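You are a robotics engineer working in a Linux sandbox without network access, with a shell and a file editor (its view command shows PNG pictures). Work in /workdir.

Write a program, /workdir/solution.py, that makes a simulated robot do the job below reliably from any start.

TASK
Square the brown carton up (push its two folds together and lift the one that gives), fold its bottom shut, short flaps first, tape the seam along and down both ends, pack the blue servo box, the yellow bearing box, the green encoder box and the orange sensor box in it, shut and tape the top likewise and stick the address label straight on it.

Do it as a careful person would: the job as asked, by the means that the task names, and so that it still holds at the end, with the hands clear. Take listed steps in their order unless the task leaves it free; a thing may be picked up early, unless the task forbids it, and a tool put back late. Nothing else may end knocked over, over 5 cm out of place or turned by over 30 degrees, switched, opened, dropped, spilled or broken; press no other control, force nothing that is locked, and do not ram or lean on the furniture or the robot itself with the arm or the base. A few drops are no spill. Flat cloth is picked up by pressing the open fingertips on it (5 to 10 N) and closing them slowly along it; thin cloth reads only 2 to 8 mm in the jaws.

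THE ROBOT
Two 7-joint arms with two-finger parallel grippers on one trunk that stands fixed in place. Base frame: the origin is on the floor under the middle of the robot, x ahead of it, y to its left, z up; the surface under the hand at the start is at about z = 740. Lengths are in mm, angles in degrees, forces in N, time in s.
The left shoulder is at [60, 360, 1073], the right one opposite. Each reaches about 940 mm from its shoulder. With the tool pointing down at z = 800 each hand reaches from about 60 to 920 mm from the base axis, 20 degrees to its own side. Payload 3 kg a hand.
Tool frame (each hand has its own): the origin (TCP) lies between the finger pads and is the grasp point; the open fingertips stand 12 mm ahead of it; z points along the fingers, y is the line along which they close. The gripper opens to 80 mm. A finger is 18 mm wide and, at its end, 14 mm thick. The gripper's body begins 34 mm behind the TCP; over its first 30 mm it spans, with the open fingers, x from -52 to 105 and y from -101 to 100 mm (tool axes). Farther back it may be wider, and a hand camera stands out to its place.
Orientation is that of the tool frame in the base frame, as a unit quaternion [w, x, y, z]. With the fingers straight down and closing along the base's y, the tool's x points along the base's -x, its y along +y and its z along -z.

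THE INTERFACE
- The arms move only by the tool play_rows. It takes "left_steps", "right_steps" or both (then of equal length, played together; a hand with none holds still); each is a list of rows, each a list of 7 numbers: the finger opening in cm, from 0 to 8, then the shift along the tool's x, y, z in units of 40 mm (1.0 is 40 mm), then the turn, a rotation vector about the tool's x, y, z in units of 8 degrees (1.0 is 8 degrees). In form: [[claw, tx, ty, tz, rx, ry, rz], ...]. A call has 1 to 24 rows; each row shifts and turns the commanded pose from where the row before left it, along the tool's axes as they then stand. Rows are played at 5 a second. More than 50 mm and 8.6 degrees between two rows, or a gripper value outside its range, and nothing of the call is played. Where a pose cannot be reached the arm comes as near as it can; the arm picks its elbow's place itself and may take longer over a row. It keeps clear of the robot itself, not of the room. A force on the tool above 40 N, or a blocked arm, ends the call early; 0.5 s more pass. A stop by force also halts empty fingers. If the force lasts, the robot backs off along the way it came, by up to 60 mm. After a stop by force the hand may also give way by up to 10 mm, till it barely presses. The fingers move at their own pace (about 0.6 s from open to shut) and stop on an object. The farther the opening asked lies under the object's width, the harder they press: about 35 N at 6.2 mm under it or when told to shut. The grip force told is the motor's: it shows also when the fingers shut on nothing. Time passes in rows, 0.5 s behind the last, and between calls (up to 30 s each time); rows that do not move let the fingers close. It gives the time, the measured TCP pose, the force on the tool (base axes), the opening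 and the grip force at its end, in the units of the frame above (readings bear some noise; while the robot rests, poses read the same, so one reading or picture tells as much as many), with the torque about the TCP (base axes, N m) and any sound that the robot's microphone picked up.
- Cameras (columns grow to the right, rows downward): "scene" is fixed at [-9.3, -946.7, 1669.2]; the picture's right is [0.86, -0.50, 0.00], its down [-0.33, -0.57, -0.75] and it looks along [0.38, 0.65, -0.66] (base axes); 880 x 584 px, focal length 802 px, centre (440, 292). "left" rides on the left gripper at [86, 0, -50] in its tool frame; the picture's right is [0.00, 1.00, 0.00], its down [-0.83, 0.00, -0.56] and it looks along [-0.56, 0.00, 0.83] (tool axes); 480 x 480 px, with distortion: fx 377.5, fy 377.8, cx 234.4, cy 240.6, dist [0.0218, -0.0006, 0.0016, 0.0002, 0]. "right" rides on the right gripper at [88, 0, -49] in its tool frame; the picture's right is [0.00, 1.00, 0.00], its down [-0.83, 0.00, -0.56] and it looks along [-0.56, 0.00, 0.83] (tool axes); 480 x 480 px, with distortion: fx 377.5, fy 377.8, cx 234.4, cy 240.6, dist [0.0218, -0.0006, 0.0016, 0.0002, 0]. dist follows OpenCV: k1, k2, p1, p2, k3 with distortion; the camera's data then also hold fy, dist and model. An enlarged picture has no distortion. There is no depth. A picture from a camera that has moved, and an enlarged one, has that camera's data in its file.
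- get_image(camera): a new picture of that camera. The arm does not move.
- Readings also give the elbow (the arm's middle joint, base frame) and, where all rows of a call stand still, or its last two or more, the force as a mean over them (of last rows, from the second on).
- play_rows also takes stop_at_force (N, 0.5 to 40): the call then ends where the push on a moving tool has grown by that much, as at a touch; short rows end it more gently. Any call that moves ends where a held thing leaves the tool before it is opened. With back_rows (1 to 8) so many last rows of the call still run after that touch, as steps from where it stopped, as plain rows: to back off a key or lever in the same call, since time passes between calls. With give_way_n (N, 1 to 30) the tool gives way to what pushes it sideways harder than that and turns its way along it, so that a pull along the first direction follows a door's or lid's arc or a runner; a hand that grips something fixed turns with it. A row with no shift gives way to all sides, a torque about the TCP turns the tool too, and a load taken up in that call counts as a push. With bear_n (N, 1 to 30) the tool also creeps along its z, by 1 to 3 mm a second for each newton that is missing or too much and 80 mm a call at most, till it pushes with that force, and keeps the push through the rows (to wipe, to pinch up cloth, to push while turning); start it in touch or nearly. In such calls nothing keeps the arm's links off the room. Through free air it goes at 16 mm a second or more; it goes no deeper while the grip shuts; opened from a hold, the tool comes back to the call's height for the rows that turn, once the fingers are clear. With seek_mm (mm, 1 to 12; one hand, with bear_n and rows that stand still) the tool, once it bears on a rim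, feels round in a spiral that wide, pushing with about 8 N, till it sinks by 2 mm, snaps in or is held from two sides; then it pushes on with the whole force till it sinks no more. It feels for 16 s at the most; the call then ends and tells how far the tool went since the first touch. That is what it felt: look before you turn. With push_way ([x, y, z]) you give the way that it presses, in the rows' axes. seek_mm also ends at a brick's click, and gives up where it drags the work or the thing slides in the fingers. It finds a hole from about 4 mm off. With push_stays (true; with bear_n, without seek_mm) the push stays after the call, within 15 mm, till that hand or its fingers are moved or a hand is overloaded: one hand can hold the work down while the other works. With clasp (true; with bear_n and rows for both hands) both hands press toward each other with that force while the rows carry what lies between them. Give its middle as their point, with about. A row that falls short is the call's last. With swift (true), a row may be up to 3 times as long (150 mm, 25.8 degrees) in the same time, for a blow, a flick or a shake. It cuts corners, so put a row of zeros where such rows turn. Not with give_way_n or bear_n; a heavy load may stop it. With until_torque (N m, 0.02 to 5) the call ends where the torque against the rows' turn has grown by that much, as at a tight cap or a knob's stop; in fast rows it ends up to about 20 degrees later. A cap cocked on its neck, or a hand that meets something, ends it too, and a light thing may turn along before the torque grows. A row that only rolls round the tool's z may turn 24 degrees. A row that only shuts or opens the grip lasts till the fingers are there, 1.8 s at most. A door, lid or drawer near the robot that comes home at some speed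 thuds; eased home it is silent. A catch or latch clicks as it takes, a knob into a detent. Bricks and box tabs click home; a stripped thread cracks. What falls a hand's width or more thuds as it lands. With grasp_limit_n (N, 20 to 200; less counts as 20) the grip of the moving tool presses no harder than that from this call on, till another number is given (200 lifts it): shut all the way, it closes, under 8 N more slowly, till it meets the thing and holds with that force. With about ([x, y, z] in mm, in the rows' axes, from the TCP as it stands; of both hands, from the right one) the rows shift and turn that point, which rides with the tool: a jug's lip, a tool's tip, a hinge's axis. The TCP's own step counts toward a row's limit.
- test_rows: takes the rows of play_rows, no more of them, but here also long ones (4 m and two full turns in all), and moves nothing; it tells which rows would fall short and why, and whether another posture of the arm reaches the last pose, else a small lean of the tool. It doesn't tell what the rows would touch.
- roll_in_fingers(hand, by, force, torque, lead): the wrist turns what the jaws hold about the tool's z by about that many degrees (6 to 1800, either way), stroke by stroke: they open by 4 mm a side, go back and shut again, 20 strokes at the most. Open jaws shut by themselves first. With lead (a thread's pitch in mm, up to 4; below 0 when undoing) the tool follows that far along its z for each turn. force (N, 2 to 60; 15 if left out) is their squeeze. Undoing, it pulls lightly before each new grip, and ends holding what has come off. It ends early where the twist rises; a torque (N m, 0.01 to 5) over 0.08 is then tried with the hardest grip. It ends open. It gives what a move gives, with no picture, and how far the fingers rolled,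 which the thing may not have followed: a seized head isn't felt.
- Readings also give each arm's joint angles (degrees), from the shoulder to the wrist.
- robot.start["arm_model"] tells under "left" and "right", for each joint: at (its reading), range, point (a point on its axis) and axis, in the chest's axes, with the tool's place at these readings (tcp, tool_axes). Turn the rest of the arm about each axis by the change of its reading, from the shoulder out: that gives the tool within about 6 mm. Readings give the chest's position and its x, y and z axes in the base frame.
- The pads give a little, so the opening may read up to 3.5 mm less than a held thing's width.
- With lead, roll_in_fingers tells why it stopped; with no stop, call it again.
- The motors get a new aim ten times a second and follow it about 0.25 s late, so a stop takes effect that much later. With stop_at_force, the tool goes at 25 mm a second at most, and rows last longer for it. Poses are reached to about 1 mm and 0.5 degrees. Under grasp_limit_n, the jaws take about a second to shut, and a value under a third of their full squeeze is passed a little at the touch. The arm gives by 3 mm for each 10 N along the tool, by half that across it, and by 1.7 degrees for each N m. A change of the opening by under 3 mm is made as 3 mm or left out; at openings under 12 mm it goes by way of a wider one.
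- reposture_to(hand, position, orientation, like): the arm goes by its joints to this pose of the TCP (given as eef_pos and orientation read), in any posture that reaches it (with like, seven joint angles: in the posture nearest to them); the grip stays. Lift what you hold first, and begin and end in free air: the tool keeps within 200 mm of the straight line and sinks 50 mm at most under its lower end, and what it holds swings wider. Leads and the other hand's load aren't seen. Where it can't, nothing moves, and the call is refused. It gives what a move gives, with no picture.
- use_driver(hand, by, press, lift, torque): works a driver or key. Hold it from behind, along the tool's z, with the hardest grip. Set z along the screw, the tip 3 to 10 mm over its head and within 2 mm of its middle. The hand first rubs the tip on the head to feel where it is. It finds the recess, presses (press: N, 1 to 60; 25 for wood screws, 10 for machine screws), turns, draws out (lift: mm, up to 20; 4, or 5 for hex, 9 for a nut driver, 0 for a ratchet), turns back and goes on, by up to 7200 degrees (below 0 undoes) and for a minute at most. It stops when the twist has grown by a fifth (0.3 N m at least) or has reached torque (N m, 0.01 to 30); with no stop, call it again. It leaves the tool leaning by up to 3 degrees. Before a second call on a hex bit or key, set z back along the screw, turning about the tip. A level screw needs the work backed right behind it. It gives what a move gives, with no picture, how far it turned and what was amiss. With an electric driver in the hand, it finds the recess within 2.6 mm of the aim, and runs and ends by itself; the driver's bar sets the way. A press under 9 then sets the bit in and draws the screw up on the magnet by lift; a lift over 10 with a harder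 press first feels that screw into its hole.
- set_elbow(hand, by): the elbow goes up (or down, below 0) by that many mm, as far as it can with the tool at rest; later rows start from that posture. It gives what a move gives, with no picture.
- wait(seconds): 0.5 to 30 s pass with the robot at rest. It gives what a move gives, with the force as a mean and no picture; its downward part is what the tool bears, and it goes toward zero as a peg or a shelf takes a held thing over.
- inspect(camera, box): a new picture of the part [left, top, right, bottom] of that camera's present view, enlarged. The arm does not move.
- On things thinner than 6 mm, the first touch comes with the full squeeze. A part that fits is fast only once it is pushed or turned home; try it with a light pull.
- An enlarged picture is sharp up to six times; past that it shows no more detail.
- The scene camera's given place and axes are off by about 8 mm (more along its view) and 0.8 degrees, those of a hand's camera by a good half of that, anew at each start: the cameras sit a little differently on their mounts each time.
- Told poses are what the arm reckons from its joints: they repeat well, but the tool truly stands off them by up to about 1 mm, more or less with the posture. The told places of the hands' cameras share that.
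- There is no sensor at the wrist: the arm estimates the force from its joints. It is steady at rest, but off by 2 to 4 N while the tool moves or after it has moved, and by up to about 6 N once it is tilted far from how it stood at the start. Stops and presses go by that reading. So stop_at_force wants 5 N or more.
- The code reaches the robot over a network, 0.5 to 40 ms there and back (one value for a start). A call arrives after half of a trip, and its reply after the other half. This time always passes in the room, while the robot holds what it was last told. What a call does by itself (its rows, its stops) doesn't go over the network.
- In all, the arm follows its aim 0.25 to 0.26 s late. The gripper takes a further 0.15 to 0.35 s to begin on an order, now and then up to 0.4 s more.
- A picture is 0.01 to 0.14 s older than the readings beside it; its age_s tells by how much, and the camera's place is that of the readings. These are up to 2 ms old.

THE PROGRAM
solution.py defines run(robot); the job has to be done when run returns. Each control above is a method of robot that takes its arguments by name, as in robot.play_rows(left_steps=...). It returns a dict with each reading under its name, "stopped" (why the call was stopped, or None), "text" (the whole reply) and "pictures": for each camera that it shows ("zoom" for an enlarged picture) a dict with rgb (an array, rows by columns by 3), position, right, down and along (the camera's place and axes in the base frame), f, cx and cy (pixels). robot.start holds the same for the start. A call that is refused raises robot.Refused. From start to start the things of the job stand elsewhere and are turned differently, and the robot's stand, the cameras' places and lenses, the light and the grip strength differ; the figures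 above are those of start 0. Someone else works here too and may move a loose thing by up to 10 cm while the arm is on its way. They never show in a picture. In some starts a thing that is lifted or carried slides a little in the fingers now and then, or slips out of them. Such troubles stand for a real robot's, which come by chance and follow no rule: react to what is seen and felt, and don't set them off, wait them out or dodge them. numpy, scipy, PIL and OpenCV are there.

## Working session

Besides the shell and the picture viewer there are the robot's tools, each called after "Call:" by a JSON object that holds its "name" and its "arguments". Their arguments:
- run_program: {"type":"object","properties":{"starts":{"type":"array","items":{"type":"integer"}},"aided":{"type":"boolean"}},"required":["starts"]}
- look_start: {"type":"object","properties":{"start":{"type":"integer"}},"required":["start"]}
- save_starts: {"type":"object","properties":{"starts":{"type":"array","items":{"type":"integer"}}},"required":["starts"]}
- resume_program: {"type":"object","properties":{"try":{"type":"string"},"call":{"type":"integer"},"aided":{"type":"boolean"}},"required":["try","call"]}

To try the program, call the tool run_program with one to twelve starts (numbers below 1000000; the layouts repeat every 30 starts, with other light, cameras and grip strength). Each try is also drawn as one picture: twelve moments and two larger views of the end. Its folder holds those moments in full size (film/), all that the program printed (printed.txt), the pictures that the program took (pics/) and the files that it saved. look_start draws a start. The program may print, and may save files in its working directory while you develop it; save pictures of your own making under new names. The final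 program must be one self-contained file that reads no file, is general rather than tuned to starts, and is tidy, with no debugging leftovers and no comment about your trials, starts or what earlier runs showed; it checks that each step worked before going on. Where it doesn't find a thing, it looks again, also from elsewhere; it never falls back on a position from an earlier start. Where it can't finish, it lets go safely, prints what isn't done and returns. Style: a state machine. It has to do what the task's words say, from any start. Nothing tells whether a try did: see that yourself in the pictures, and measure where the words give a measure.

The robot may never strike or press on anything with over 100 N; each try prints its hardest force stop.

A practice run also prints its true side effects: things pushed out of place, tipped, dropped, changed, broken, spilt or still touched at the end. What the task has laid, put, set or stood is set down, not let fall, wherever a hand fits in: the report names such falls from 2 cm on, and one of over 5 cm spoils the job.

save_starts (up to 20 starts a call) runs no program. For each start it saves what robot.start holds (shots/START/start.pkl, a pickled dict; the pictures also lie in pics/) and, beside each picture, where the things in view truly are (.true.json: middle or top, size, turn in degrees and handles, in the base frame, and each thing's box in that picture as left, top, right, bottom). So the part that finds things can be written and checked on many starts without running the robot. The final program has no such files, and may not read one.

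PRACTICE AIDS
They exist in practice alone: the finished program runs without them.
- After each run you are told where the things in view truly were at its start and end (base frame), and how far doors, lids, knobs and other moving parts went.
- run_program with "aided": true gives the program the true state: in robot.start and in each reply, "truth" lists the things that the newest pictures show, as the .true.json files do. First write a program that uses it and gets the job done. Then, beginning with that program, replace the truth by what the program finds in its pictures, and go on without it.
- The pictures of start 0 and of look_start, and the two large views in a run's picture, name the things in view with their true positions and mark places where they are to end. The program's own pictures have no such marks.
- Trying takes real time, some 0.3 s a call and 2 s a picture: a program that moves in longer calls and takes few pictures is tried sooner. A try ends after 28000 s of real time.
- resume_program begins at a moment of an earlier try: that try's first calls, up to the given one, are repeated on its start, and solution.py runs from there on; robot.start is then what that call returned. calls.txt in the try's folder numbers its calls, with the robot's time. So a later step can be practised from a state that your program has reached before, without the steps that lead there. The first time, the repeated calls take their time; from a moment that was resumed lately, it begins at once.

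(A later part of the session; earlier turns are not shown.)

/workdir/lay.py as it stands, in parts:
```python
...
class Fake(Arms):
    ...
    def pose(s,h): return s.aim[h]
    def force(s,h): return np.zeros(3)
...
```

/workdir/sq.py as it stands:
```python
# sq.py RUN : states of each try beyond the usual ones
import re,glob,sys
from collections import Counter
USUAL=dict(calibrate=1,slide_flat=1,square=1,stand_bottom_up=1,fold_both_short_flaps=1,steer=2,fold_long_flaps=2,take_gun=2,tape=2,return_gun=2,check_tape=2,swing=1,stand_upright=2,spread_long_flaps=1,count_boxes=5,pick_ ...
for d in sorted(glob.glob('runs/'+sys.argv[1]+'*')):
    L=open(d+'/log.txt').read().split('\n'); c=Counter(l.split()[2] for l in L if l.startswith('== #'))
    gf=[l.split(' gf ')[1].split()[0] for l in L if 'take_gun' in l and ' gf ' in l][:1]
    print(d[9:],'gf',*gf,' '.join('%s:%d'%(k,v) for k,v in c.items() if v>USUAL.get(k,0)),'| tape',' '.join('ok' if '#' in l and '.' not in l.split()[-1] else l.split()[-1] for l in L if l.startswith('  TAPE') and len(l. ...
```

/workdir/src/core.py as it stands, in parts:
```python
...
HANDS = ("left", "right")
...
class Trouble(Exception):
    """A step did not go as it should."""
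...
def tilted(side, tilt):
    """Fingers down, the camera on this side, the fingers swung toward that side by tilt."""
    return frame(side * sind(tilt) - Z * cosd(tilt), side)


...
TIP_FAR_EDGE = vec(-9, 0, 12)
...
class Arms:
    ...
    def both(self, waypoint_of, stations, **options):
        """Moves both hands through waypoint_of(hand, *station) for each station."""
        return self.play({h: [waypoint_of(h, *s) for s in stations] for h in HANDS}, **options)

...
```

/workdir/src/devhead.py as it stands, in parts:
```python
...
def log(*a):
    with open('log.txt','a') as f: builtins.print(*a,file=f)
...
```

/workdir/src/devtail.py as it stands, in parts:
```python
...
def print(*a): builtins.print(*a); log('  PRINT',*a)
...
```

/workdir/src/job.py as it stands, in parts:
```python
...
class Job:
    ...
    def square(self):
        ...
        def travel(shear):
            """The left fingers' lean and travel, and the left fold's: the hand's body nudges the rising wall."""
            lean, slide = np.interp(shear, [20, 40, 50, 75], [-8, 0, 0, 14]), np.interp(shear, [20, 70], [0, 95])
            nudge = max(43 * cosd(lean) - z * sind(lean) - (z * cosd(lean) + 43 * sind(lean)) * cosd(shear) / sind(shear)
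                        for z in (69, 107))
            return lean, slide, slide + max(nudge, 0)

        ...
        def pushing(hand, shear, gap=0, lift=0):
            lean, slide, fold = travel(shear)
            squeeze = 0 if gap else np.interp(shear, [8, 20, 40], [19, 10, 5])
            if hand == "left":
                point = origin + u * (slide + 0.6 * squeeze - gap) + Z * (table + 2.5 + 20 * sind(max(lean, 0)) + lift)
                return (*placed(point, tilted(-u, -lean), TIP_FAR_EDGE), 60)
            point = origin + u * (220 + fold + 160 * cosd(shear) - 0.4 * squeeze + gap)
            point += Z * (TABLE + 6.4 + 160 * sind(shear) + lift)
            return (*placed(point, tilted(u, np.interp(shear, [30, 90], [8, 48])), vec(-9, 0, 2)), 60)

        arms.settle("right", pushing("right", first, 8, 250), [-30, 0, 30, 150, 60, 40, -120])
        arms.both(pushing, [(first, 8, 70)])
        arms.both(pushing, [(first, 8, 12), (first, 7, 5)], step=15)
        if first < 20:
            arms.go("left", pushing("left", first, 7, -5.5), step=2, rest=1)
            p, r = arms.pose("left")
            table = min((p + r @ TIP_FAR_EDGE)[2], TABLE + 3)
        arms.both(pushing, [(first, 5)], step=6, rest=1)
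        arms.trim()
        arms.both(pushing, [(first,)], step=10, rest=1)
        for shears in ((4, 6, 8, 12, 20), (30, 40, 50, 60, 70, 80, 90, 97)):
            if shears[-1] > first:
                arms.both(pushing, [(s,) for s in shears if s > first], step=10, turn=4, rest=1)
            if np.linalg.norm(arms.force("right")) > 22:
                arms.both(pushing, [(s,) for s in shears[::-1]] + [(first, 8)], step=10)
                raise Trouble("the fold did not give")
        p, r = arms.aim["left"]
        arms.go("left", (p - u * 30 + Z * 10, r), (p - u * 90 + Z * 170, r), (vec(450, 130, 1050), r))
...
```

```bash
cd /workdir; python3 sq.py 072; for s in 16 35 42 43 44 37 39; do echo "#### $s"; awk '/^== #/{st=$3} (st=="square"||st=="slide_flat"&&/stopped/||st=="survey"&&/CARTON/&&/lying/){print}' runs/072_start$s/log.txt | grep -E "CARTON|square:(92[2-9]|930)|stopped:" | sed 's/ q \[.*//; s/op [0-9.]*//; s/square://; s/| [0-9]*s//; s/\[0, 0, 0, 0\]//g' | cut -c1-110 | head -22; done
```

```text
start16 gf 45.1 square:2 recover:5 stand_upright:5 | tape ok ok ok ok
start34 gf 29.1  | tape ok ok ok ok
start35 gf 41.0 slide_flat:2 square:3 recover:3 | tape ok ok ok ok
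start37 gf 27.1  | tape ok ok ok ok
start39 gf 44.0 count_boxes:7 pick_box:6 recover:3 | tape ok ok ok ok
start40 gf 43.3  | tape ok ok ok ok
start41 gf 21.3 count_boxes:6 pick_box:5 recover:2 | tape ok ok ok ok
start42 gf 34.0 square:2 recover:2 | tape ok ok ok ok
start43 gf 26.3 slide_flat:2 square:2 recover:3 count_boxes:6 pick_box:5 | tape ok ok ok ok
start44 gf 38.9 square:4 recover:9 take_gun:6 | tape 
#### 16
  CARTON v10 seen lying 421.6 -231.9 h-98.5 s2  0.74 | true lying 424.3 -231.3 h-98.3 s2  
  CARTON v12 seen lying 440.0 -214.2 h-89.6 s2  0.72 | true lying 442.8 -214.0 h-89.6 s2  
81.1 922 l [439 -10 750] e [ 0.2 -0.1  3.3] F [-0.5  2.5  8. ] 
82.2 925 l [439 -12 756] e [0.1 0.3 0.2] F [ 1.1 -0.1 -0.1] 
82.2 925 r [ 441 -418  755] e [ 0.3 -0.5  0.1] F [0.3 0.7 0.6] 
83.3 927 l [439 -28 756] e [ 0.3  9.8 -0.2] F [-1.  26.7  7.6] 
83.3 927 r [ 441 -405  755] e [-0.  -8.2  0.2] F [ -0.2 -22.1   3.3] 
85.7 930 l [439 -23 756] e [ 0.7  7.7 -0.1] F [ 1.  19.5  5.8] 
85.7 930 r [ 441 -399  804] e [-0.3 -7.6 -0.1] F [ -0.3 -22.3   3.1] 
  CARTON v14 seen lying 439.4 -215.1 h-89.6 s2  0.74 | true lying 441.8 -215.0 h-89.6 s2  
124.2 922 l [438 -11 750] e [0.5 0.3 3.4] F [0.3 1.4 8.3] 
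125.3 925 l [438 -13 756] e [-0.1  0.2  0.4] F [ 2.  -0.9 -0.1] 
125.3 925 r [ 441 -419  755] e [ 0.7 -0.4 -0.4] F [-0.6  0.   0.1] 
126.4 927 l [438 -29 756] e [0.9 9.9 0.1] F [-1.6 23.5  8.3] 
126.4 927 r [ 441 -406  755] e [-0.6 -8.4  0.2] F [ -0.5 -22.4   0. ] 
129.0 930 l [438 -24 756] e [1.1 8.  0.1] F [ 1.6 19.5  5.5] 
129.0 930 r [ 441 -400  804] e [-0.9 -7.3  0.7] F [  0.7 -21.3   1.6] 
133.5 930 l [ 439 -112  757] e [0.7 2.7 0.1] F [1.  6.2 1.6] 
133.5 930 r [ 440 -358  913] e [-0.8 -0.5  1.7] F [-1.  -3.1  4.8] 
  CARTON v16 seen lying 441.8 -266.6 h-89.2 s92  0.69 | true lying 442.9 -266.5 h-89.4 s92  
#### 35
  CARTON v10 seen lying 450.2 -195.7 h-73.7 s2  0.63 | true lying 450.1 -197.3 h-72.8 s2  
  CARTON v12 seen lying 442.0 -215.9 h-88.1 s2  0.73 | true lying 441.1 -215.0 h-88.2 s2  
82.5 922 l [435 -12 750] e [ 0.1 -0.3  3.1] F [-2.   2.1  6.4] 
83.5 925 l [435 -14 756] e [-0.2 -0.5 -0.5] F [-0.3  0.2 -1.7] 
83.5 925 r [ 449 -419  755] e [-0.1 -0.  -0.7] F [-0.3 -1.2  1.2] 
84.6 927 l [436 -30 756] e [0.6 9.4 0.4] F [-4.  23.9  6.6] 
84.6 927 r [ 448 -407  755] e [ 0.6 -8.2  0.6] F [  0.5 -22.    1.9] 
86.9 930 l [436 -25 756] e [1.1 7.3 0.4] F [-2.  17.1  4.3] 
86.9 930 r [ 448 -401  804] e [ 0.4 -7.4  0.8] F [ -0.6 -20.3   2.3] 
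91.4 930 l [ 439 -112  757] e [3.6 9.4 4.9] F [-1.8 28.7  7.9] 
91.4 930 r [ 447 -358  913] e [ 0.4 -6.1  5.1] F [ -1.9 -18.5  18.9] 
  stopped: stopped in row 9 (right hand): the force on the tool passed its limit at 56 N (the readings are fro
  CARTON v14 seen lying 513.6 -152.4 h-92.7 s2  0.38 | true lying 447.8 -303.6 h-88.3 s26  
  stopped: stopped in row 3 (right hand): the force on the tool passed its limit at 40 N (the readings are fro
  CARTON v18 seen lying 451.6 -290.9 h-85.9 s27  0.49 | true None 
202.7 925 l [438 -97 755] e [0.8 0.6 0.6] F [ 1.   1.1 -0.8] 
202.7 925 r [ 465 -485  822] e [0.  0.4 0.4] F [ 0.1  0.1 -0.3] 
203.8 927 l [ 438 -107  755] e [-0.7 -0.5  0.1] F [ 1.   2.  -0.9] 
203.8 927 r [ 465 -477  822] e [ 0.3 -0.8 -0.9] F [-2.3  0.7  1.3] 
208.0 930 l [ 444 -183  757] e [-0.2 -0.3  0.1] F [-1.7  1.7 -0.2] 
208.0 930 r [ 461 -429  913] e [ 0.1 -0.6 -0.9] F [-1.1 -1.4 -1.7] 
  CARTON v20 seen lying 461.6 -379.6 h-84.2 s18  0.68 | true None 
#### 42
  CARTON v10 seen lying 405.9 -217.5 h-109.3 s2  0.75 | true lying 405.8 -219.6 h-109.0 s2  
  CARTON v12 seen lying 439.4 -217.4 h-89.8 s2  0.72 | true lying 440.0 -217.0 h-90.0 s2  
87.0 922 l [439 -13 750] e [-0.1  0.   2.9] F [-2.   2.5  8.8] 
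87.9 925 l [439 -15 756] e [-0.5  0.4 -0.1] F [-0.3 -0.7 -0.2] 
87.9 925 r [ 440 -421  755] e [ 0.5 -0.2 -0.5] F [0.4 0.  1.2] 
89.0 927 l [439 -32 756] e [ 0.7  9.7 -0.2] F [-3.1 25.3  7.8] 
89.0 927 r [ 440 -408  755] e [-0.2 -8.9  0.1] F [ -0.7 -22.7  -0.7] 
91.3 930 l [439 -26 756] e [ 1.5  7.1 -0.3] F [-2.1 20.   5.9] 
91.3 930 r [ 440 -402  804] e [-1.2 -8.3  0. ] F [  1.7 -21.6   2. ] 
95.8 930 l [ 439 -114  757] e [2.4 8.9 0.2] F [-1.5 27.7  2.1] 
95.8 930 r [ 440 -360  913] e [-0.3 -4.9  6.6] F [ -4.5 -14.8  27.6] 
  stopped: stopped in row 8 (right hand): the force on the tool passed its limit at 42 N (the readings are fro
  CARTON v14 seen None  | true lying 441.0 -316.3 h-90.0 s28  
  CARTON v16 seen lying 439.8 -317.9 h-90.0 s28  0.73 | true lying 441.0 -316.3 h-90.0 s28  
168.1 925 l [ 440 -124  755] e [0.2 0.2 0.2] F [0.3 0.3 0.2] 
168.1 925 r [ 440 -512  825] e [-0.1  0.1  0.2] F [ 0.5 -0.3  1.2] 
169.2 927 l [ 440 -134  755] e [0.9 4.  0.4] F [-1.8 13.4  2.3] 
169.2 927 r [ 440 -504  825] e [-0.4 -3.4  1.3] F [-0.7 -8.8  5.7] 
173.3 930 l [ 440 -208  757] e [ 0.2  1.1 -1.1] F [ 0.   6.4 -2.1] 
173.3 930 r [ 440 -455  913] e [ 0.  -1.5  0.6] F [-0.5 -2.8  1.6] 
  CARTON v18 seen lying 440.2 -362.7 h-90.0 s93  0.72 | true lying 440.0 -364.3 h-90.0 s92  
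#### 43
  CARTON v10 seen lying 405.5 -174.4 h-82.7 s2  0.74 | true lying 406.1 -175.2 h-82.5 s2  
  CARTON v12 seen lying 440.0 -213.9 h-90.0 s2  0.71 | true lying 440.8 -214.0 h-89.6 s2  
82.4 922 l [440 -10 750] e [0.5 0.5 3.2] F [-2.5  1.8  8.8] 
83.5 925 l [440 -12 756] e [-0.3  0.4 -0.6] F [-0.9 -0.8 -0.9] 
83.5 925 r [ 440 -417  755] e [ 0.  -0.4 -0. ] F [0.2 0.3 0.6] 
84.6 927 l [440 -28 756] e [1.3 9.2 0.4] F [-2.3 24.2  6.5] 
84.6 927 r [ 440 -405  755] e [ 0.2 -8.2  0.1] F [ -0.4 -23.8   0.2] 
86.9 930 l [440 -23 756] e [1.4 7.5 0.3] F [ 1.  18.3  5.2] 
86.9 930 r [ 440 -399  804] e [-0.3 -6.9 -0.1] F [ -1.  -21.4   1.2] 
  stopped: stopped in row 8 (left hand): the force on the tool passed its limit at 42 N (the readings are from
88.9 930 l [443 -40 754] e [0. 0. 0.] F [-0.8 -1.2 -0.8] 
88.9 930 r [ 440 -419  855] e [0. 0. 0.] F [ 1.1 -0.2  0.5] 
  CARTON v14 seen lying 440.6 -244.8 h-90.2 s2  0.50 | true lying 441.0 -241.6 h-90.0 s6  
  CARTON v16 seen lying 440.0 -214.4 h-90.1 s2  0.73 | true lying 440.8 -213.0 h-89.6 s2  
144.7 922 l [440 -10 750] e [0.4 0.  3.2] F [-1.   0.6  8.8] 
145.8 925 l [440 -12 756] e [-0.7  0.2  0.6] F [ 0.5 -2.1 -0.3] 
145.8 925 r [ 440 -418  755] e [ 0.1 -0.7 -0.3] F [-0.5  0.4  1. ] 
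146.9 927 l [440 -29 756] e [1.2 9.7 0. ] F [-1.1 22.4  7.2] 
146.9 927 r [ 440 -405  755] e [ 0.4 -7.9  0.1] F [ -1.8 -22.4   1.9] 
149.2 930 l [440 -23 756] e [1.5 5.1 0.3] F [-0.1 11.2  3.3] 
149.2 930 r [ 440 -399  804] e [ 0.1 -4.3  0.7] F [ -1.1 -14.6   4.8] 
153.7 930 l [ 440 -111  757] e [ 0.8  1.4 -1.1] F [-0.5  1.9 -0.2] 
#### 44
  CARTON v10 seen lying 446.5 -175.0 h-103.4 s2  0.70 | true lying 447.1 -173.8 h-103.7 s2  
  CARTON v12 seen lying 440.5 -213.1 h-90.5 s2  0.69 | true lying 440.2 -212.0 h-90.4 s2  
87.4 922 l [442  -9 750] e [ 0.  -0.2  3.5] F [-1.9  0.6 10. ] 
88.5 925 l [442 -11 756] e [ 0.1  0.3 -0.3] F [1.6 1.1 1.3] 
88.5 925 r [ 439 -417  755] e [ 0.3 -0.  -0.3] F [ 0.8 -1.2  1.8] 
89.6 927 l [442 -27 756] e [ 1.3  9.2 -0.3] F [-1.8 24.8  7.3] 
89.6 927 r [ 439 -404  755] e [-0.3 -9.1 -0.1] F [ -0.2 -23.    2. ] 
91.9 930 l [442 -22 756] e [ 1.7  7.6 -0.3] F [-1.5 19.8  8.3] 
91.9 930 r [ 439 -398  804] e [-0.3 -8.1  0.8] F [  0.3 -22.6   2.1] 
  CARTON v14 seen lying 440.5 -215.9 h-90.5 s2  0.70 | true lying 440.2 -214.0 h-90.4 s2  
130.4 922 l [442 -12 750] e [0.9 0.2 3.5] F [-2.9  2.9 13.1] 
131.6 925 l [442 -14 756] e [ 0.2  0.2 -0.6] F [-0.3 -0.3  0.6] 
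131.6 925 r [ 439 -419  755] e [-0.  -0.  -0.6] F [ 1.7 -1.4  1.8] 
132.7 927 l [442 -30 756] e [ 1.2  9.9 -0.2] F [-2.  26.3  7.5] 
132.7 927 r [ 439 -407  755] e [ 0.3 -8.7 -0.1] F [ -0.6 -24.6  -0.1] 
135.0 930 l [442 -25 756] e [ 1.3  8.1 -0.3] F [-1.7 18.9  4.7] 
135.0 930 r [ 439 -401  804] e [-0.1 -7.5  0.8] F [ -0.8 -22.6   2.1] 
  CARTON v16 seen lying 439.9 -218.0 h-90.5 s2  0.72 | true lying 440.4 -217.0 h-90.7 s2  
174.0 922 l [442 -14 750] e [1.  0.7 3.5] F [-2.3  0.7  8.9] 
175.1 925 l [442 -16 756] e [-0.2  0.4  0.5] F [-2.8  0.9 -1.1] 
175.1 925 r [ 438 -422  755] e [ 0.1  0.5 -0.1] F [-0.3 -2.5  0.9] 
176.2 927 l [441 -32 756] e [ 1.1 10.1  0.2] F [-5.1 23.3 10.2] 
#### 37
  CARTON v10 seen lying 398.6 -243.1 h-97.1 s2  0.73 | true lying 398.6 -242.2 h-96.8 s2  
  CARTON v12 seen lying 438.5 -215.1 h-89.4 s2  0.74 | true lying 438.8 -215.0 h-89.6 s2  
88.2 922 l [436 -11 750] e [ 0.2 -0.2  3.6] F [-5.4 -0.1  7.7] 
89.3 925 l [436 -13 756] e [-0.1  0.4  0.4] F [-2.5 -0.4 -1. ] 
89.3 925 r [ 441 -419  755] e [ 0.3  0.6 -0.1] F [ 0.  -0.9  0.3] 
90.5 927 l [436 -29 756] e [0.6 9.4 0.2] F [-3.6 23.9  6.5] 
90.5 927 r [ 441 -406  755] e [-0.2 -8.3 -0. ] F [ -0.5 -23.1  -1.2] 
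92.8 930 l [436 -24 756] e [ 0.8  7.2 -0. ] F [-1.8 18.9  5.8] 
92.8 930 r [ 441 -400  804] e [-0.7 -7.3  1. ] F [  0.6 -19.3   1.8] 
97.4 930 l [ 437 -112  757] e [2.7 6.4 1.3] F [-1.6 18.4  3.3] 
97.4 930 r [ 440 -358  913] e [ 0.1 -2.7  4.9] F [-0.9 -9.3 18.7] 
  CARTON v14 seen lying 439.0 -265.3 h-89.5 s90  0.71 | true lying 440.0 -265.6 h-90.0 s91  
#### 39
  CARTON v10 seen lying 448.1 -202.4 h-85.2 s2  0.71 | true lying 448.4 -200.1 h-85.0 s2  
  CARTON v12 seen lying 440.9 -213.1 h-89.9 s2  0.73 | true lying 440.8 -212.0 h-89.6 s2  
86.0 922 l [440  -9 750] e [0.2 0.8 3.5] F [-0.8  2.8  6. ] 
87.9 925 l [440 -11 756] e [ 0.2  0.3 -0.3] F [ 2.8  1.9 -2.2] 
87.9 925 r [ 441 -417  755] e [ 0.3 -0.2  0.1] F [-1.4 -0.6 -0.7] 
89.0 927 l [440 -27 756] e [0.6 9.8 0.1] F [-1.4 27.6  4.9] 
89.0 927 r [ 441 -404  755] e [-0.4 -8.1  0.1] F [ -1.5 -21.3   1.5] 
91.4 930 l [440 -22 756] e [ 0.8  7.4 -0.2] F [ 1.1 19.1  2.9] 
91.4 930 r [ 441 -398  804] e [-0.7 -7.5  0. ] F [ -1.2 -21.2   3.1] 
95.9 930 l [ 441 -110  757] e [ 0.   0.9 -0.6] F [ 1.5  3.6 -2.2] 
95.9 930 r [ 441 -356  913] e [-0.4 -0.3  0.4] F [-2.6 -3.4  4.4] 
  CARTON v14 seen lying 439.5 -266.1 h-90.0 s92  0.70 | true lying 440.0 -265.8 h-90.0 s92  
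```

```bash
cd /workdir; cat > t18.py <<'E'
import re,glob,sys
for d in sorted(sum((glob.glob('runs/'+a+'*') for a in sys.argv[1:]),[])):
    try: L=open(d+'/log.txt').read().split('\n')
    except: continue
    out=[];on=False
    for l in L:
        if l.startswith('== #'):
            if on and cur: out.append(cur)
            on=l.split()[2]=='square'; cur=[]
        m=re.match(r'[\d.]+ square:\d+ r \[([^\]]*)\] e \[([^\]]*)\] F \[([^\]]*)\]',l)
        if on and m:
            p,e,F=([float(x) for x in g.split()] for g in m.groups())
            if abs(F[1])>5 and len(cur)<3 or len(cur) in(1,2): cur.append('%d:%.0f/%.0f'%(p[2]-755,-F[1],F[2]))
        if on and 'PRINT' in l: cur.append('X')
    print(d[5:].replace('_start','/'),' | '.join(' '.join(c) for c in out))
E
python3 t18.py 064 065 066 072; grep -n "def square" -A48 old/job_066.py | sed -n 12,36p
```

```text
064/1 0:20/1 49:12/4 158:5/2
064/12 0:24/-1 49:15/2 158:4/5
064/14 0:22/0 49:12/-0 158:4/-0
064/15 0:22/1 49:14/5 158:3/1
064/17 0:21/2 49:14/3 158:2/2
064/18 0:22/2 49:12/2 158:5/2
064/19 0:22/-1 49:13/2 158:4/2
064/2 0:25/0 49:16/3 158:9/7
064/20 
064/21 0:23/0 49:14/2 158:3/1
064/22 
064/23 0:21/-2 49:14/-0 158:3/-0
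065/17 0:20/2 49:13/2 158:-1/4
065/2 0:22/-0 49:16/1 158:7/4
065/20 0:20/1 49:13/2 158:4/5
065/22 0:22/-1 49:14/1 158:3/2
065/24 0:22/1 49:14/2 158:3/-0
065/25 0:22/0 49:13/1 158:2/-0
065/26 0:22/0 49:13/1 158:4/2
065/27 0:24/3 49:16/1 158:5/3
065/28 0:22/-1 49:14/1 158:3/1
065/29 0:20/1 49:11/2 158:10/16
066/16 X | X | X | X | X
066/26 0:21/0 49:13/0 158:4/2
066/28 0:24/-0 49:13/1 158:4/0
066/29 0:22/2 49:12/2 158:4/7
066/3 0:21/1 49:11/2 158:-1/5
066/34 0:22/-1 49:12/1 88:3/1 X | 0:22/-0 49:12/3 79:1/0 X | 0:22/-0 49:10/2 97:3/0 X | 0:21/1 49:11/1 158:4/-1
066/35 0:21/1 49:12/3 158:5/6
066/36 0:23/-2 49:16/4 158:4/1
066/37 0:24/0 49:12/-1 158:4/2
066/38 0:20/0 49:12/3 158:2/5
072/16 0:22/3 49:22/3 0:1/0 X | 0:22/0 49:21/2 158:3/5
072/34 0:21/-1 49:21/0 158:4/4
072/35 0:22/2 49:20/2 158:18/19 X | 44:12/8 49:14/4 158:6/17
072/37 0:23/-1 49:19/2 158:9/19
072/39 0:21/2 49:21/3 158:3/4
072/40 0:20/0 49:18/1 158:13/16
072/41 0:24/-2 49:19/1 158:3/1
072/42 0:23/-1 49:22/2 158:15/28 X | 70:9/6 158:3/2 110:4/13
072/43 0:24/0 49:21/1 100:0/0 X | 0:22/2 49:15/5 158:3/6
072/44 0:23/2 49:23/2 0:3/1 X | 0:25/-0 49:23/2 0:2/2 X | 0:22/4 49:21/4 158:19/28 X | 60:10/3 158:4/3 110:5/14
192-        first = max(carton.shear, 2)
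193-        origin = at_height(carton.centre, TABLE) - u * (110 + 80 * cosd(first) + travel(first)[2])
194-
195-        def pushing(hand, shear, gap=None, lift=0):
196-            lean, slide, fold = travel(shear)
197-            squeeze = np.interp(shear, [8, 20, 40], [19, 10, 5]) if gap is None else -gap
198-            if hand == "left":
199-                point = origin + u * (slide + 0.6 * squeeze) + Z * (2.5 + 20 * sind(lean) + lift)
200-                return (*placed(point, tilted(-u, -lean), TIP_FAR_EDGE), 60)
201-            point = origin + u * (220 + fold + 160 * cosd(shear) - 0.4 * squeeze) + Z * (6.4 + 160 * sind(shear) + lift)
202-            return (*placed(point, tilted(u, np.interp(shear, [30, 90], [8, 48])), vec(-9, 0, 2)), 60)
203-
204-        arms.settle("right", pushing("right", first, 25, 250), [-30, 0, 30, 150, 60, 40, -120])
205-        arms.both(pushing, [(first, 25, 70)])
206-        arms.both(pushing, [(first, 25, 12)], step=20)
207-        arms.trim()
208-        arms.both(pushing, [(first, 5)], step=6)
209-        arms.both(pushing, [(first,)], step=10, rest=1)
210-        for shears in ((4, 6, 8, 12, 20), (30, 40, 50, 60, 70, 80, 90, 97)):
211-            if shears[-1] > first:
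212-                arms.both(pushing, [(s,) for s in shears if s > first], step=10, turn=4, rest=1)
213-            if np.linalg.norm(arms.force("right")) > 22:
214-                arms.both(pushing, [(s,) for s in shears[::-1]] + [(first, 25)], step=10)
215-                raise Trouble("the fold did not give")
216-        p, r = arms.aim["left"]
```

```bash
cd /workdir; cat lay.py; grep -m3 -B2 -A3 "stopped:" runs/066_start16/log.txt | cut -c1-170 | head -12; grep -m2 -B4 -A3 "stopped:" runs/066_start34/log.txt | cut -c1-170; grep -n "FLAT_STATION =" old/job_066.py; sed -n 183,191p old/job_066.py
```

```text
# hand against the true layouts, for the early states (no kinematics)
import sys,pickle,glob,re,io,contextlib
import numpy as np
SRC=open('src/core.py').read()+open('src/sight.py').read()+open('src/job.py').read()
exec(SRC)
LAY=pickle.load(open('layouts.pkl','rb')); GUNS={}
for f in sorted(glob.glob('runs/0[56]*/log.txt')):
    m=re.search(r'GUN v\d+ \[\s*(\S+)\s+(\S+)\s+\S+\s*\] h(\S+)',open(f).read())
    if m: GUNS.setdefault(int(f.split('start')[1].split('/')[0])%30,[float(x) for x in m.groups()])
BODY=np.array([(x,y,z) for x in(-20,20) for y in range(-100,101,10) for z in(-34,-70)]+[(x,y,-36) for x in range(20,106,10) for y in(-18,18)])
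def things(s):
    T=LAY[s]; out={}
    S=lambda t:Solid(vec(*t['centre']),rot(Z,t['yaw']),vec(*t['size']),[])
    for n,t in T.items():
        if n.endswith('box') or n in('label feeder','picking board','address label'): out[n.split()[-1 if 'box' not in n else 0]]=S(t)
    if 'board' not in out: y=T['yellow bearing box']; out['board']=Solid(at_height(vec(*y['centre'])-way(y['yaw'])*49-way(y['yaw']+90)*48,744.5),rot(Z,y['yaw']),vec(190,190,9),[])
    if s in GUNS:
        x,y,h=GUNS[s]
        for k in (0,30,60): out['roll%d'%k]=Solid(vec(x,y,769)+rot(Z,h)@vec(124.5,25.5,0),rot(Z,h+k),vec(105,28,52),[]); out['roll%d'%(k+90)]=replace(out['roll%d'%k],axes=rot(Z,h+k+90))
        out['handle']=Solid(vec(x,y,769),rot(Z,h),vec(128,21,26),[])
    return out
TH={s:things(s) for s in LAY}
class Fake(Arms):
    def __init__(s): s.aim=dict(PARK); s.jaws={h:80 for h in HANDS}; s.rec=[]
    def pose(s,h): return s.aim[h]
    def force(s,h): return np.zeros(3)
    def wait(s,t): pass
    def settle(s,h,pose,like=None): s.aim[h]=pose[:2]
    def play(s,paths,**k):
        for h in paths:
            for p,r,*j in paths[h]:
                p0,r0=s.aim[h]; s.jaws[h]=j[0] if j else s.jaws[h]; n=int(np.linalg.norm(p-p0)/8)+1; w=np.radians(turn_between(r0,r))
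                for i in range(1,n+1):
                    q=p0+(p-p0)*i/n
                    if q[2]<900: s.rec.append((h,q+np.r_[hand_outline(s.jaws[h]),BODY]@(r0@Rotation.from_rotvec(w*i/n).as_matrix()).T))
                s.aim[h]=(p,r)
def check(carton,states,starts=None,lim=6):
    job=Job.__new__(Job); job.arms=Fake(); job.carton=carton; out={}
    for st in states:
        job.arms.rec=[]; getattr(job,st)()
        for h in HANDS:
            P=[p for k,p in job.arms.rec if k==h]
            for s in starts or LAY:
                for n,o in TH[s].items():
                    d=o.distance(np.concatenate(P)).min() if P else 99
                    if d<lim: k=(st[:6],h[0],n[:4]); out.setdefault(k,{}); out[k][s]=min(out[k].get(s,99),round(d))
    return out
if __name__=='__main__':
    for st in eval(sys.argv[1]):
        print(st)
        for k,v in check(Carton('lying',*st,2),['square','stand_bottom_up']).items(): print('   ',*k,v)
79.5 square:903 r [ 442 -419  825] e [-0.2 -0.1 -0. ] F [ 0.1 -0.5  0.1] op 59.7 q [-65, 11, 51, 156, -47, 22, -60]
  ?? stopped in row 3 (left hand) the force on the tool passed its limit at 40 N (the readings are from after the stop); the commanded pose is now the measured one
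  stopped: stopped in row 3 (left hand): the force on the tool passed its limit at 40 N (the readings are from after the stop); the commanded pose is now the measured one
80.8 square:904 l [438   2 781] e [0. 0. 0.] F [1.4 0.7 0.3] op 59.9 q [44, 27, 0, 132, 0, 21, -46]
80.8 square:904 r [ 442 -420  778] e [0. 0. 0.] F [ 0.6 -2.2 -1.4] op 59.7 q [-55, 22, 38, 151, -67, 22, -45]
  PRINT square: stopped in row 3 (left hand): the force on the tool passed its limit at 40 N (the readings are from after the stop); the commanded pose is now the measure
--
113.2 square:903 r [ 441 -419  825] e [-0.6  1.  -0.5] F [ 0.   0.  -0.6] op 59.7 q [-65, 11, 50, 156, -47, 22, -60]
  ?? stopped in row 3 (left hand) the force on the tool passed its limit at 40 N (the readings are from after the stop); the commanded pose is now the measured one
  stopped: stopped in row 3 (left hand): the force on the tool passed its limit at 40 N (the readings are from after the stop); the commanded pose is now the measured one
114.5 square:904 l [439   2 781] e [0. 0. 0.] F [1.4 0.2 0.6] op 59.9 q [45, 27, -1, 132, 1, 20, -47]
114.5 square:904 r [ 441 -420  778] e [0. 0. 0.] F [-0.9 -1.2 -0.6] op 59.7 q [-55, 22, 37, 151, -68, 22, -44]
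84.5 square:907 r [ 442 -402  755] e [ 0.2 -7.9 -0. ] F [  0.1 -21.7  -1. ] op 59.7 q [-52, 27, 35, 148, -76, 24, -36]
86.8 square:910 l [439 -18 754] e [ 0.3  4.4 -0.5] F [-1.  11.6  2.7] op 60.0 q [45, 32, -1, 128, 1, 20, -46]
86.8 square:910 r [ 442 -396  804] e [-0.1 -4.2  0.1] F [  1.9 -12.1   0.6] op 59.7 q [-58, 16, 45, 154, -58, 23, -49]
  ?? stopped in row 6 (left hand) the force on the tool passed its limit at 40 N (the readings are from after the stop); the commanded pose is now the measured one
  stopped: stopped in row 6 (left hand): the force on the tool passed its limit at 40 N (the readings are from after the stop); the commanded pose is now the measured one
88.5 square:910 l [440 -38 754] e [0. 0. 0.] F [-3.5  4.3  5.9] op 60.0 q [47, 34, -1, 124, 0, 22, -43]
88.5 square:910 r [ 442 -408  843] e [0. 0. 0.] F [ 0.  -3.4  0.7] op 59.7 q [-64, 5, 55, 157, -41, 24, -61]
  PRINT square: stopped in row 6 (left hand): the force on the tool passed its limit at 40 N (the readings are from after the stop); the commanded pose is now the measure
--
143.5 square:907 r [ 442 -403  755] e [-0.1 -8.8 -0.2] F [ -0.1 -22.2  -0.1] op 60.0 q [-51, 27, 34, 148, -75, 23, -37]
145.9 square:910 l [439 -19 754] e [ 0.7  3.8 -0.3] F [ 0.4 12.   3.2] op 60.0 q [46, 33, -1, 128, 1, 20, -46]
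145.9 square:910 r [ 442 -397  804] e [-0.4 -4.6  0.5] F [ -1.  -11.6   3. ] op 60.0 q [-57, 16, 44, 154, -57, 23, -50]
  ?? stopped in row 5 (left hand) the force on the tool passed its limit at 40 N (the readings are from after the stop); the commanded pose is now the measured one
  stopped: stopped in row 5 (left hand): the force on the tool passed its limit at 40 N (the readings are from after the stop); the commanded pose is now the measured one
147.3 square:910 l [440 -34 754] e [0. 0. 0.] F [-1.7  4.7 -0.4] op 60.0 q [48, 34, -1, 125, 1, 22, -44]
147.3 square:910 r [ 441 -410  834] e [0. 0. 0.] F [-0.1 -1.4  0.3] op 59.7 q [-64, 8, 52, 156, -42, 22, -62]
  PRINT square: stopped in row 5 (left hand): the force on the tool passed its limit at 40 N (the readings are from after the stop); the commanded pose is now the measure
4:FLAT_STATION = (440, -210, -90)    # places for the carton where both arms have room: x, y and heading
        arms, carton, u = self.arms, self.carton, way(self.carton.heading)

        def travel(shear):
            """The left fingers' lean and travel, and the left fold's: the hand's body nudges the rising wall."""
            lean, slide = np.interp(shear, [50, 75], [0, 14]), np.interp(shear, [20, 70], [0, 95])
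            nudge = max(43 * cosd(lean) - z * sind(lean) - (z * cosd(lean) + 43 * sind(lean)) * cosd(shear) / sind(shear)
                        for z in (69, 107))
            return lean, slide, slide + max(nudge, 0)
```

```bash
cd /workdir; for s in 34 40 41; do grep -E "square:(922|927|930)" runs/072_start$s/log.txt | cut -c1-150; done; grep -E "square:9(0[5-9]|10) l" runs/066_start34/log.txt | cut -c1-150; grep "CARTON" runs/066_start34/log.txt | head -8 | cut -c1-150
```

```text
88.7 square:922 l [441 -13 750] e [ 0.4 -0.3  4.8] F [-5.7  2.5 12.2] op 59.4 q [47, 33, -2, 124, -10, 28, -36]
91.0 square:927 l [441 -31 757] e [ 0.9  8.9 -0. ] F [-2.5 23.5  9.7] op 60.0 q [48, 34, -2, 122, -10, 31, -36]
91.0 square:927 r [ 439 -408  755] e [-0.5 -7.8  0.3] F [  1.2 -21.   -1. ] op 59.7 q [-49, 26, 32, 149, -75, 22, -37]
93.3 square:930 l [441 -26 757] e [ 1.2  6.5 -0.2] F [-2.3 17.5  5.6] op 60.0 q [47, 34, -2, 122, -10, 31, -36]
93.3 square:930 r [ 439 -402  804] e [-0.9 -6.8  0.7] F [  0.9 -20.9   0.5] op 59.7 q [-56, 15, 42, 154, -56, 22, -52]
97.8 square:930 l [ 441 -113  759] e [0.5 1.8 0.1] F [0.1 6.8 1. ] op 60.0 q [33, 40, 16, 120, 1, 11, -47]
97.8 square:930 r [ 439 -360  913] e [-0.4 -0.6  1.9] F [-1.8 -4.5  4.4] op 59.7 q [-65, -14, 83, 151, -41, 54, -42]
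85.0 square:922 l [441 -12 750] e [ 0.6 -0.4  3.1] F [0.2 1.3 9.1] op 60.0 q [47, 34, -2, 124, -9, 29, -36]
87.0 square:927 l [441 -31 756] e [0.3 9.1 0.2] F [-0.8 23.9 10.9] op 60.0 q [48, 34, -2, 122, -10, 31, -35]
87.0 square:927 r [ 444 -407  755] e [ 0.1 -8.   0.3] F [ -0.1 -20.2   0.1] op 60.0 q [-51, 27, 33, 148, -75, 23, -38]
89.3 square:930 l [441 -25 756] e [0.8 6.6 0.3] F [-0.1 19.4  8.2] op 60.0 q [48, 34, -2, 122, -10, 30, -35]
89.3 square:930 r [ 444 -401  804] e [ 0.  -7.3  0.5] F [  0.3 -18.    0.7] op 60.0 q [-57, 16, 44, 153, -56, 23, -51]
93.9 square:930 l [ 442 -113  757] e [4.  6.9 5.3] F [ 1.3 26.3 13.7] op 60.0 q [30, 40, 18, 121, 2, 9, -48]
93.9 square:930 r [ 443 -359  913] e [ 0.8 -4.5  4.2] F [ -1.6 -12.9  15.5] op 60.0 q [-65, -11, 83, 150, -44, 56, -40]
84.3 square:922 l [439 -12 750] e [0.9 0.1 3.3] F [-0.3  2.9  6.1] op 59.6 q [47, 33, -2, 124, -9, 28, -36]
86.6 square:927 l [439 -31 756] e [0.8 9.2 0.1] F [-1.3 25.2  7.3] op 60.2 q [48, 34, -2, 122, -9, 31, -35]
86.6 square:927 r [ 440 -407  755] e [-0.3 -8.4  0.1] F [  0.9 -23.5  -1.9] op 59.9 q [-50, 26, 32, 148, -75, 22, -37]
88.9 square:930 l [439 -25 756] e [ 1.4  7.  -0.1] F [ 0.5 19.4  4.5] op 60.2 q [48, 34, -2, 123, -10, 30, -36]
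88.9 square:930 r [ 440 -401  804] e [-0.5 -7.4  0.5] F [  3.1 -18.6   1. ] op 59.9 q [-56, 15, 43, 154, -56, 22, -51]
93.5 square:930 l [ 439 -113  757] e [ 0.4  1.4 -0.9] F [ 0.5  3.6 -1.7] op 59.9 q [34, 40, 15, 120, 1, 12, -46]
93.5 square:930 r [ 440 -359  913] e [-0.4 -1.1  0.5] F [ 1.2 -3.3  1.4] op 59.9 q [-65, -14, 83, 152, -41, 53, -43]
83.3 square:906 l [439  -9 754] e [0.1 0.1 0.2] F [-0.2  0.3 -0.3] op 60.0 q [45, 32, 0, 129, 1, 19, -46]
84.5 square:907 l [440 -24 754] e [ 1.   8.7 -0.4] F [-1.7 22.3  5.5] op 60.0 q [46, 33, -1, 128, 0, 20, -45]
86.8 square:910 l [439 -18 754] e [ 0.3  4.4 -0.5] F [-1.  11.6  2.7] op 60.0 q [45, 32, -1, 128, 1, 20, -46]
88.5 square:910 l [440 -38 754] e [0. 0. 0.] F [-3.5  4.3  5.9] op 60.0 q [47, 34, -1, 124, 0, 22, -43]
142.4 square:906 l [439 -10 754] e [ 0.3 -0.2 -0.5] F [0.7 1.1 0.9] op 60.0 q [46, 32, -1, 129, 2, 19, -46]
143.5 square:907 l [439 -25 754] e [ 1.6  8.2 -0.4] F [-0.7 22.1  6.1] op 60.0 q [47, 33, -2, 127, 1, 21, -45]
145.9 square:910 l [439 -19 754] e [ 0.7  3.8 -0.3] F [ 0.4 12.   3.2] op 60.0 q [46, 33, -1, 128, 1, 20, -46]
147.3 square:910 l [440 -34 754] e [0. 0. 0.] F [-1.7  4.7 -0.4] op 60.0 q [48, 34, -1, 125, 1, 22, -44]
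200.8 square:906 l [440 -11 754] e [-0.4 -0.1 -0.5] F [-1.1  1.   2.6] op 60.0 q [46, 32, -1, 128, 2, 19, -47]
201.9 square:907 l [440 -25 754] e [ 1.   8.9 -0.3] F [-0.9 22.6  5.2] op 60.0 q [46, 33, -2, 127, 1, 21, -46]
204.2 square:910 l [440 -20 754] e [ 0.4  4.2 -0.4] F [-0.6 10.5  3.9] op 60.0 q [46, 33, -1, 128, 2, 20, -46]
206.2 square:910 l [441 -47 754] e [0. 0. 0.] F [-3.4  5.3  1.7] op 60.0 q [48, 35, -1, 123, 1, 23, -43]
259.8 square:906 l [440 -10 754] e [-0.7 -1.   0.6] F [-0.4  1.   1.2] op 60.0 q [46, 32, -1, 129, 2, 19, -47]
260.9 square:907 l [440 -24 754] e [0.4 8.6 0.3] F [-0.6 24.1  7.4] op 60.0 q [46, 32, -2, 127, 2, 21, -46]
263.2 square:910 l [440 -19 754] e [0.1 4.  0.3] F [ 1.3 13.5  3.8] op 59.7 q [46, 32, -1, 128, 2, 20, -47]
267.7 square:910 l [ 440 -108  757] e [-1.1  0.4 -0.3] F [ 1.1  2.2 -1.2] op 60.0 q [38, 39, 13, 120, 9, 12, -52]
  CARTON v10 seen lying 386.0 -199.5 h-102.1 s2 [0, 0, 0, 0] 0.76 | true lying 385.3 -197.6 h-102.1 s2 [0, 0, 0, 0] | 4s
  CARTON v12 seen lying 440.6 -211.1 h-89.7 s2 [0, 0, 0, 0] 0.73 | true lying 438.0 -210.0 h-90.0 s2 [0, 0, 0, 0] | 2s
  CARTON v14 seen lying 440.0 -241.7 h-89.2 s2 [0, 0, 0, 0] 0.67 | true lying 438.6 -239.8 h-89.3 s4 [0, 0, 0, 0] | 1s
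  CARTON v16 seen lying 440.4 -212.4 h-89.6 s2 [0, 0, 0, 0] 0.72 | true lying 438.6 -210.9 h-89.3 s2 [0, 0, 0, 0] | 1s
  CARTON v18 seen lying 440.4 -239.0 h-89.5 s2 [0, 0, 0, 0] 0.71 | true lying 439.8 -236.9 h-89.6 s2 [0, 0, 0, 0] | 1s
  CARTON v20 seen lying 440.7 -212.6 h-89.9 s2 [0, 0, 0, 0] 0.72 | true lying 439.8 -211.0 h-89.6 s2 [0, 0, 0, 0] | 2s
  CARTON v22 seen lying 443.7 -254.8 h-89.4 s2 [0, 0, 0, 0] 0.55 | true lying 441.6 -252.7 h-89.3 s5 [0, 0, 0, 0] | 2s
  CARTON v24 seen lying 439.7 -212.0 h-90.1 s2 [0, 0, 0, 0] 0.73 | true lying 439.0 -210.9 h-90.0 s2 [0, 0, 0, 0] | 2s
```

```bash
cd /workdir; python3 lay.py "[(440,-214,-90)]"; sed -i 's/np.interp(shear, \[20, 40, 50, 75\], \[-8, 0, 0, 14\])/np.interp(shear, [50, 75], [0, 14])/; s/20 \* sind(max(lean, 0))/20 * sind(lean)/' src/job.py; python3 lay.py "[(440,-214,-90),(440,-217,-90)]"
```

```text
(440, -214, -90)
    square l yell {3: 4, 6: 0, 12: 3, 16: 1, 19: 6}
    square l feed {16: 6}
    square r roll {0: 3, 1: 1, 3: 4, 6: 5, 7: 4, 8: 4, 10: 5, 11: 3, 12: 4, 13: 4, 15: 4, 17: 4, 18: 4, 19: 4, 20: 4, 21: 3, 23: 4, 24: 4, 28: 4, 29: 5}
(440, -214, -90)
    square l yell {2: 6, 3: 4, 6: 0, 8: 6, 9: 6, 12: 3, 13: 6, 16: 1, 19: 6, 20: 6, 24: 6, 28: 6}
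    square l feed {16: -1}
    square r roll {0: 3, 1: 1, 3: 4, 6: 5, 7: 4, 8: 4, 10: 5, 11: 3, 12: 4, 13: 4, 15: 4, 17: 4, 18: 4, 19: 4, 20: 4, 21: 3, 23: 4, 24: 4, 28: 4, 29: 5}
(440, -217, -90)
    square l yell {2: 6, 3: 6, 6: 2, 8: 6, 9: 6, 12: 5, 13: 6, 16: 2, 20: 6, 24: 6, 28: 6}
    square l feed {16: 2}
    square r roll {0: 2, 1: 1, 3: 4, 5: 5, 6: 4, 7: 4, 8: 4, 10: 4, 11: 1, 12: 3, 13: 4, 15: 4, 17: 4, 18: 4, 19: 4, 20: 4, 21: 3, 23: 4, 24: 4, 28: 4, 29: 4}
```

```bash
cd /workdir; python3 - <<'E'
p='src/job.py'; s=open(p).read()
def rep(a,b):
    global s
    assert s.count(a)==1,(s.count(a),a)
    s=s.replace(a,b)
rep("tilted(-u, -lean), TIP_FAR_EDGE), 60)","tilted(-u, gap - lean), TIP_FAR_EDGE), 60)")
rep('''        for shears in ((4, 6, 8, 12, 20), (30, 40, 50, 60, 70, 80, 90, 97)):
            if shears[-1] > first:
                arms.both(pushing, [(s,) for s in shears if s > first], step=10, turn=4, rest=1)
            if np.linalg.norm(arms.force("right")) > 22:
                arms.both(pushing, [(s,) for s in shears[::-1]] + [(first, 8)], step=10)
                raise Trouble("the fold did not give")
''','''        if first < 20:
            arms.both(pushing, [(s,) for s in (4, 6, 8, 12, 20) if s > first], step=10, turn=4, rest=1)
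            if sum(np.linalg.norm(arms.pose(hand)[0] - arms.aim[hand][0]) for hand in HANDS) > 13:
                arms.both(pushing, [(12,), (first,), (first, 8)], step=10)
                raise Trouble("the fold did not give")
        arms.both(pushing, [(s,) for s in (30, 40, 50, 60, 70, 80, 90, 97) if s > first], step=10, turn=4, rest=1)
''')
open(p,'w').write(s)
E
python3 lay.py "[(440,-214,-90)]" | cut -c1-150; awk '/^== #/{st=$3} (st=="stand_upright"&&/clasp_and_turn/||/CARTON/&&/on end/){print}' runs/072_start16/log.txt | sed 's/clasp_and_turn://; s/op [0-9.]*//' | cut -c1-150 | sed -n 14,32p
cat > t19.py <<'E'
import re,glob,sys,collections,numpy as np
S=collections.defaultdict(list)
for d in sorted(sum((glob.glob('runs/'+a+'*') for a in sys.argv[1:]),[])):
    for l in open(d+'/log.txt'):
        m=re.match(r'  CARTON v(\d+) seen (\D+) ([\d.]+) (\S+) h(\S+) s(\d+) (\[.*?\]) ([\d.]+) ',l)
        if m: S[m[2]+(' taped' if m[7]=='[90, 90, 90, 90]' else '')].append((float(m[8]),d[5:].replace('_start','/')+' v'+m[1]))
for k,v in S.items(): v.sort(); print(k,len(v),np.percentile([a for a,b in v],[5,50]),v[:4])
E
python3 t19.py 064 065 066 072
```

```text
(440, -214, -90)
    square l yell {3: 4, 6: 0, 12: 3, 16: 1, 19: 6}
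    square l feed {16: 6}
    square r roll {0: 3, 1: 1, 3: 4, 6: 5, 7: 4, 8: 4, 10: 5, 11: 3, 12: 4, 13: 4, 15: 4, 17: 4, 18: 4, 19: 4, 20: 4, 21: 3, 23: 4, 24: 4, 28: 4, 29: 
567.8 974 Sr [ 458 -346 1072] e [-0.1  0.3 -0.1] F [ 3.5  2.8 -2.7]  q [-22, 1, -7, 140, 67, 108, 101]
569.3 975 l [ 464 -100  883] e [-1.8 -3.2  6.9] F [-7.6 -2.2 19.5]  q [18, 32, 17, 122, 103, 66, 88]
569.3 975 r [ 458 -310  882] e [-0.4 -0.3 -0.1] F [ 2.7  4.3 -2.8]  q [-17, 28, -6, 136, 70, 98, 79]
570.9 976 l [ 463 -114  883] e [1.8 5.2 1.1] F [-3.8 13.9  8.3]  q [17, 35, 17, 120, 103, 68, 87]
570.9 976 r [ 459 -296  882] e [ 0.2 -6.   0.3] F [  1.  -10.5  -1.6]  q [-16, 28, -5, 137, 71, 98, 79]
579.6 979 l [ 418 -113  888] e [ 1.3  5.3 -1.7] F [-1.4 12.3  1.1]  q [25, 25, 16, 133, 129, 60, -12]
579.6 979 r [ 419 -296  886] e [ 0.3 -6.2 -1.3] F [ 2.4 -8.5 -4.6]  q [-20, 24, -3, 143, 68, 96, -14]
581.1 983 l [ 418 -113  876] e [ 0.9  5.1 -0.8] F [-1.5 12.8  2.4]  q [25, 26, 16, 133, 129, 60, -13]
581.1 983 r [ 419 -296  874] e [-0.1 -5.9 -0.8] F [  2.1 -10.   -3.7]  q [-20, 26, -3, 142, 68, 95, -15]
582.5 984 l [ 418 -102  876] e [-0.6 -0.3  0. ] F [-3.   0.8 -0.2]  q [25, 26, 16, 134, 129, 61, -13]
582.5 984 r [ 419 -306  874] e [-0.3 -0.1 -0.1] F [ 3.3  3.1 -2.1]  q [-21, 26, -3, 142, 67, 96, -14]
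583.8 985 l [ 418  -53 1026] e [ 0.5 -0.2 -0.7] F [-2.5  0.3 -0.2]  q [21, -2, 17, 144, 120, 58, 7]
583.8 985 r [ 419 -356 1024] e [-0.  -0.3  0.2] F [ 3.5  3.3 -3. ]  q [-25, 3, -8, 144, 62, 107, 3]
  CARTON v43 seen on end 427.0 -206.5 h-0.7 s90 [0, 0, 0, 0] 0.67 | true on end 428.2 -206.0 h-0.6 s90 [0, 0, 0, 0] | 2s
600.7 974 Sl [ 457  -65 1067] e [ 0.4 -0.3  0.3] F [-2.6  0.6 -1.3]  q [16, 7, 15, 132, 102, 73, 110]
606.7 974 Sr [ 454 -349 1067] e [ 0.4 -0.4 -0.2] F [ 2.7  2.5 -1.5]  q [-19, 4, -9, 134, 59, 111, 105]
608.4 975 l [ 457 -101  877] e [ 0.  -0.   0.1] F [-1.2  0.9 -0.7]  q [16, 36, 18, 122, 104, 70, 91]
608.4 975 r [ 454 -313  877] e [0.4 0.  0. ] F [ 2.   3.2 -0.6]  q [-16, 29, -5, 132, 62, 98, 86]
609.9 976 l [ 457 -115  877] e [1.6 5.3 0.7] F [-2.8 14.1  1.6]  q [16, 36, 18, 121, 104, 69, 91]
lying 161 [0.55 0.72] [(0.38, '072/35 v14'), (0.49, '072/35 v18'), (0.5, '072/43 v14'), (0.53, '064/18 v14')]
bottom up 201 [0.58 0.65] [(0.54, '064/18 v35'), (0.55, '064/18 v40'), (0.55, '064/23 v33'), (0.55, '065/29 v22')]
bottom up taped 94 [0.5365 0.62  ] [(0.51, '065/29 v34'), (0.52, '065/29 v27'), (0.53, '065/28 v27'), (0.53, '072/35 v35')]
on end 36 [0.5975 0.69  ] [(0.58, '065/28 v63'), (0.59, '066/28 v35'), (0.6, '065/25 v37'), (0.64, '064/18 v58')]
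upright 428 [0.59 0.64] [(0.53, '064/18 v118'), (0.54, '064/18 v113'), (0.55, '064/18 v127'), (0.56, '064/18 v123')]
upright taped 61 [0.57 0.62] [(0.56, '065/25 v96'), (0.57, '065/25 v92'), (0.57, '065/28 v118'), (0.57, '065/28 v125')]
```

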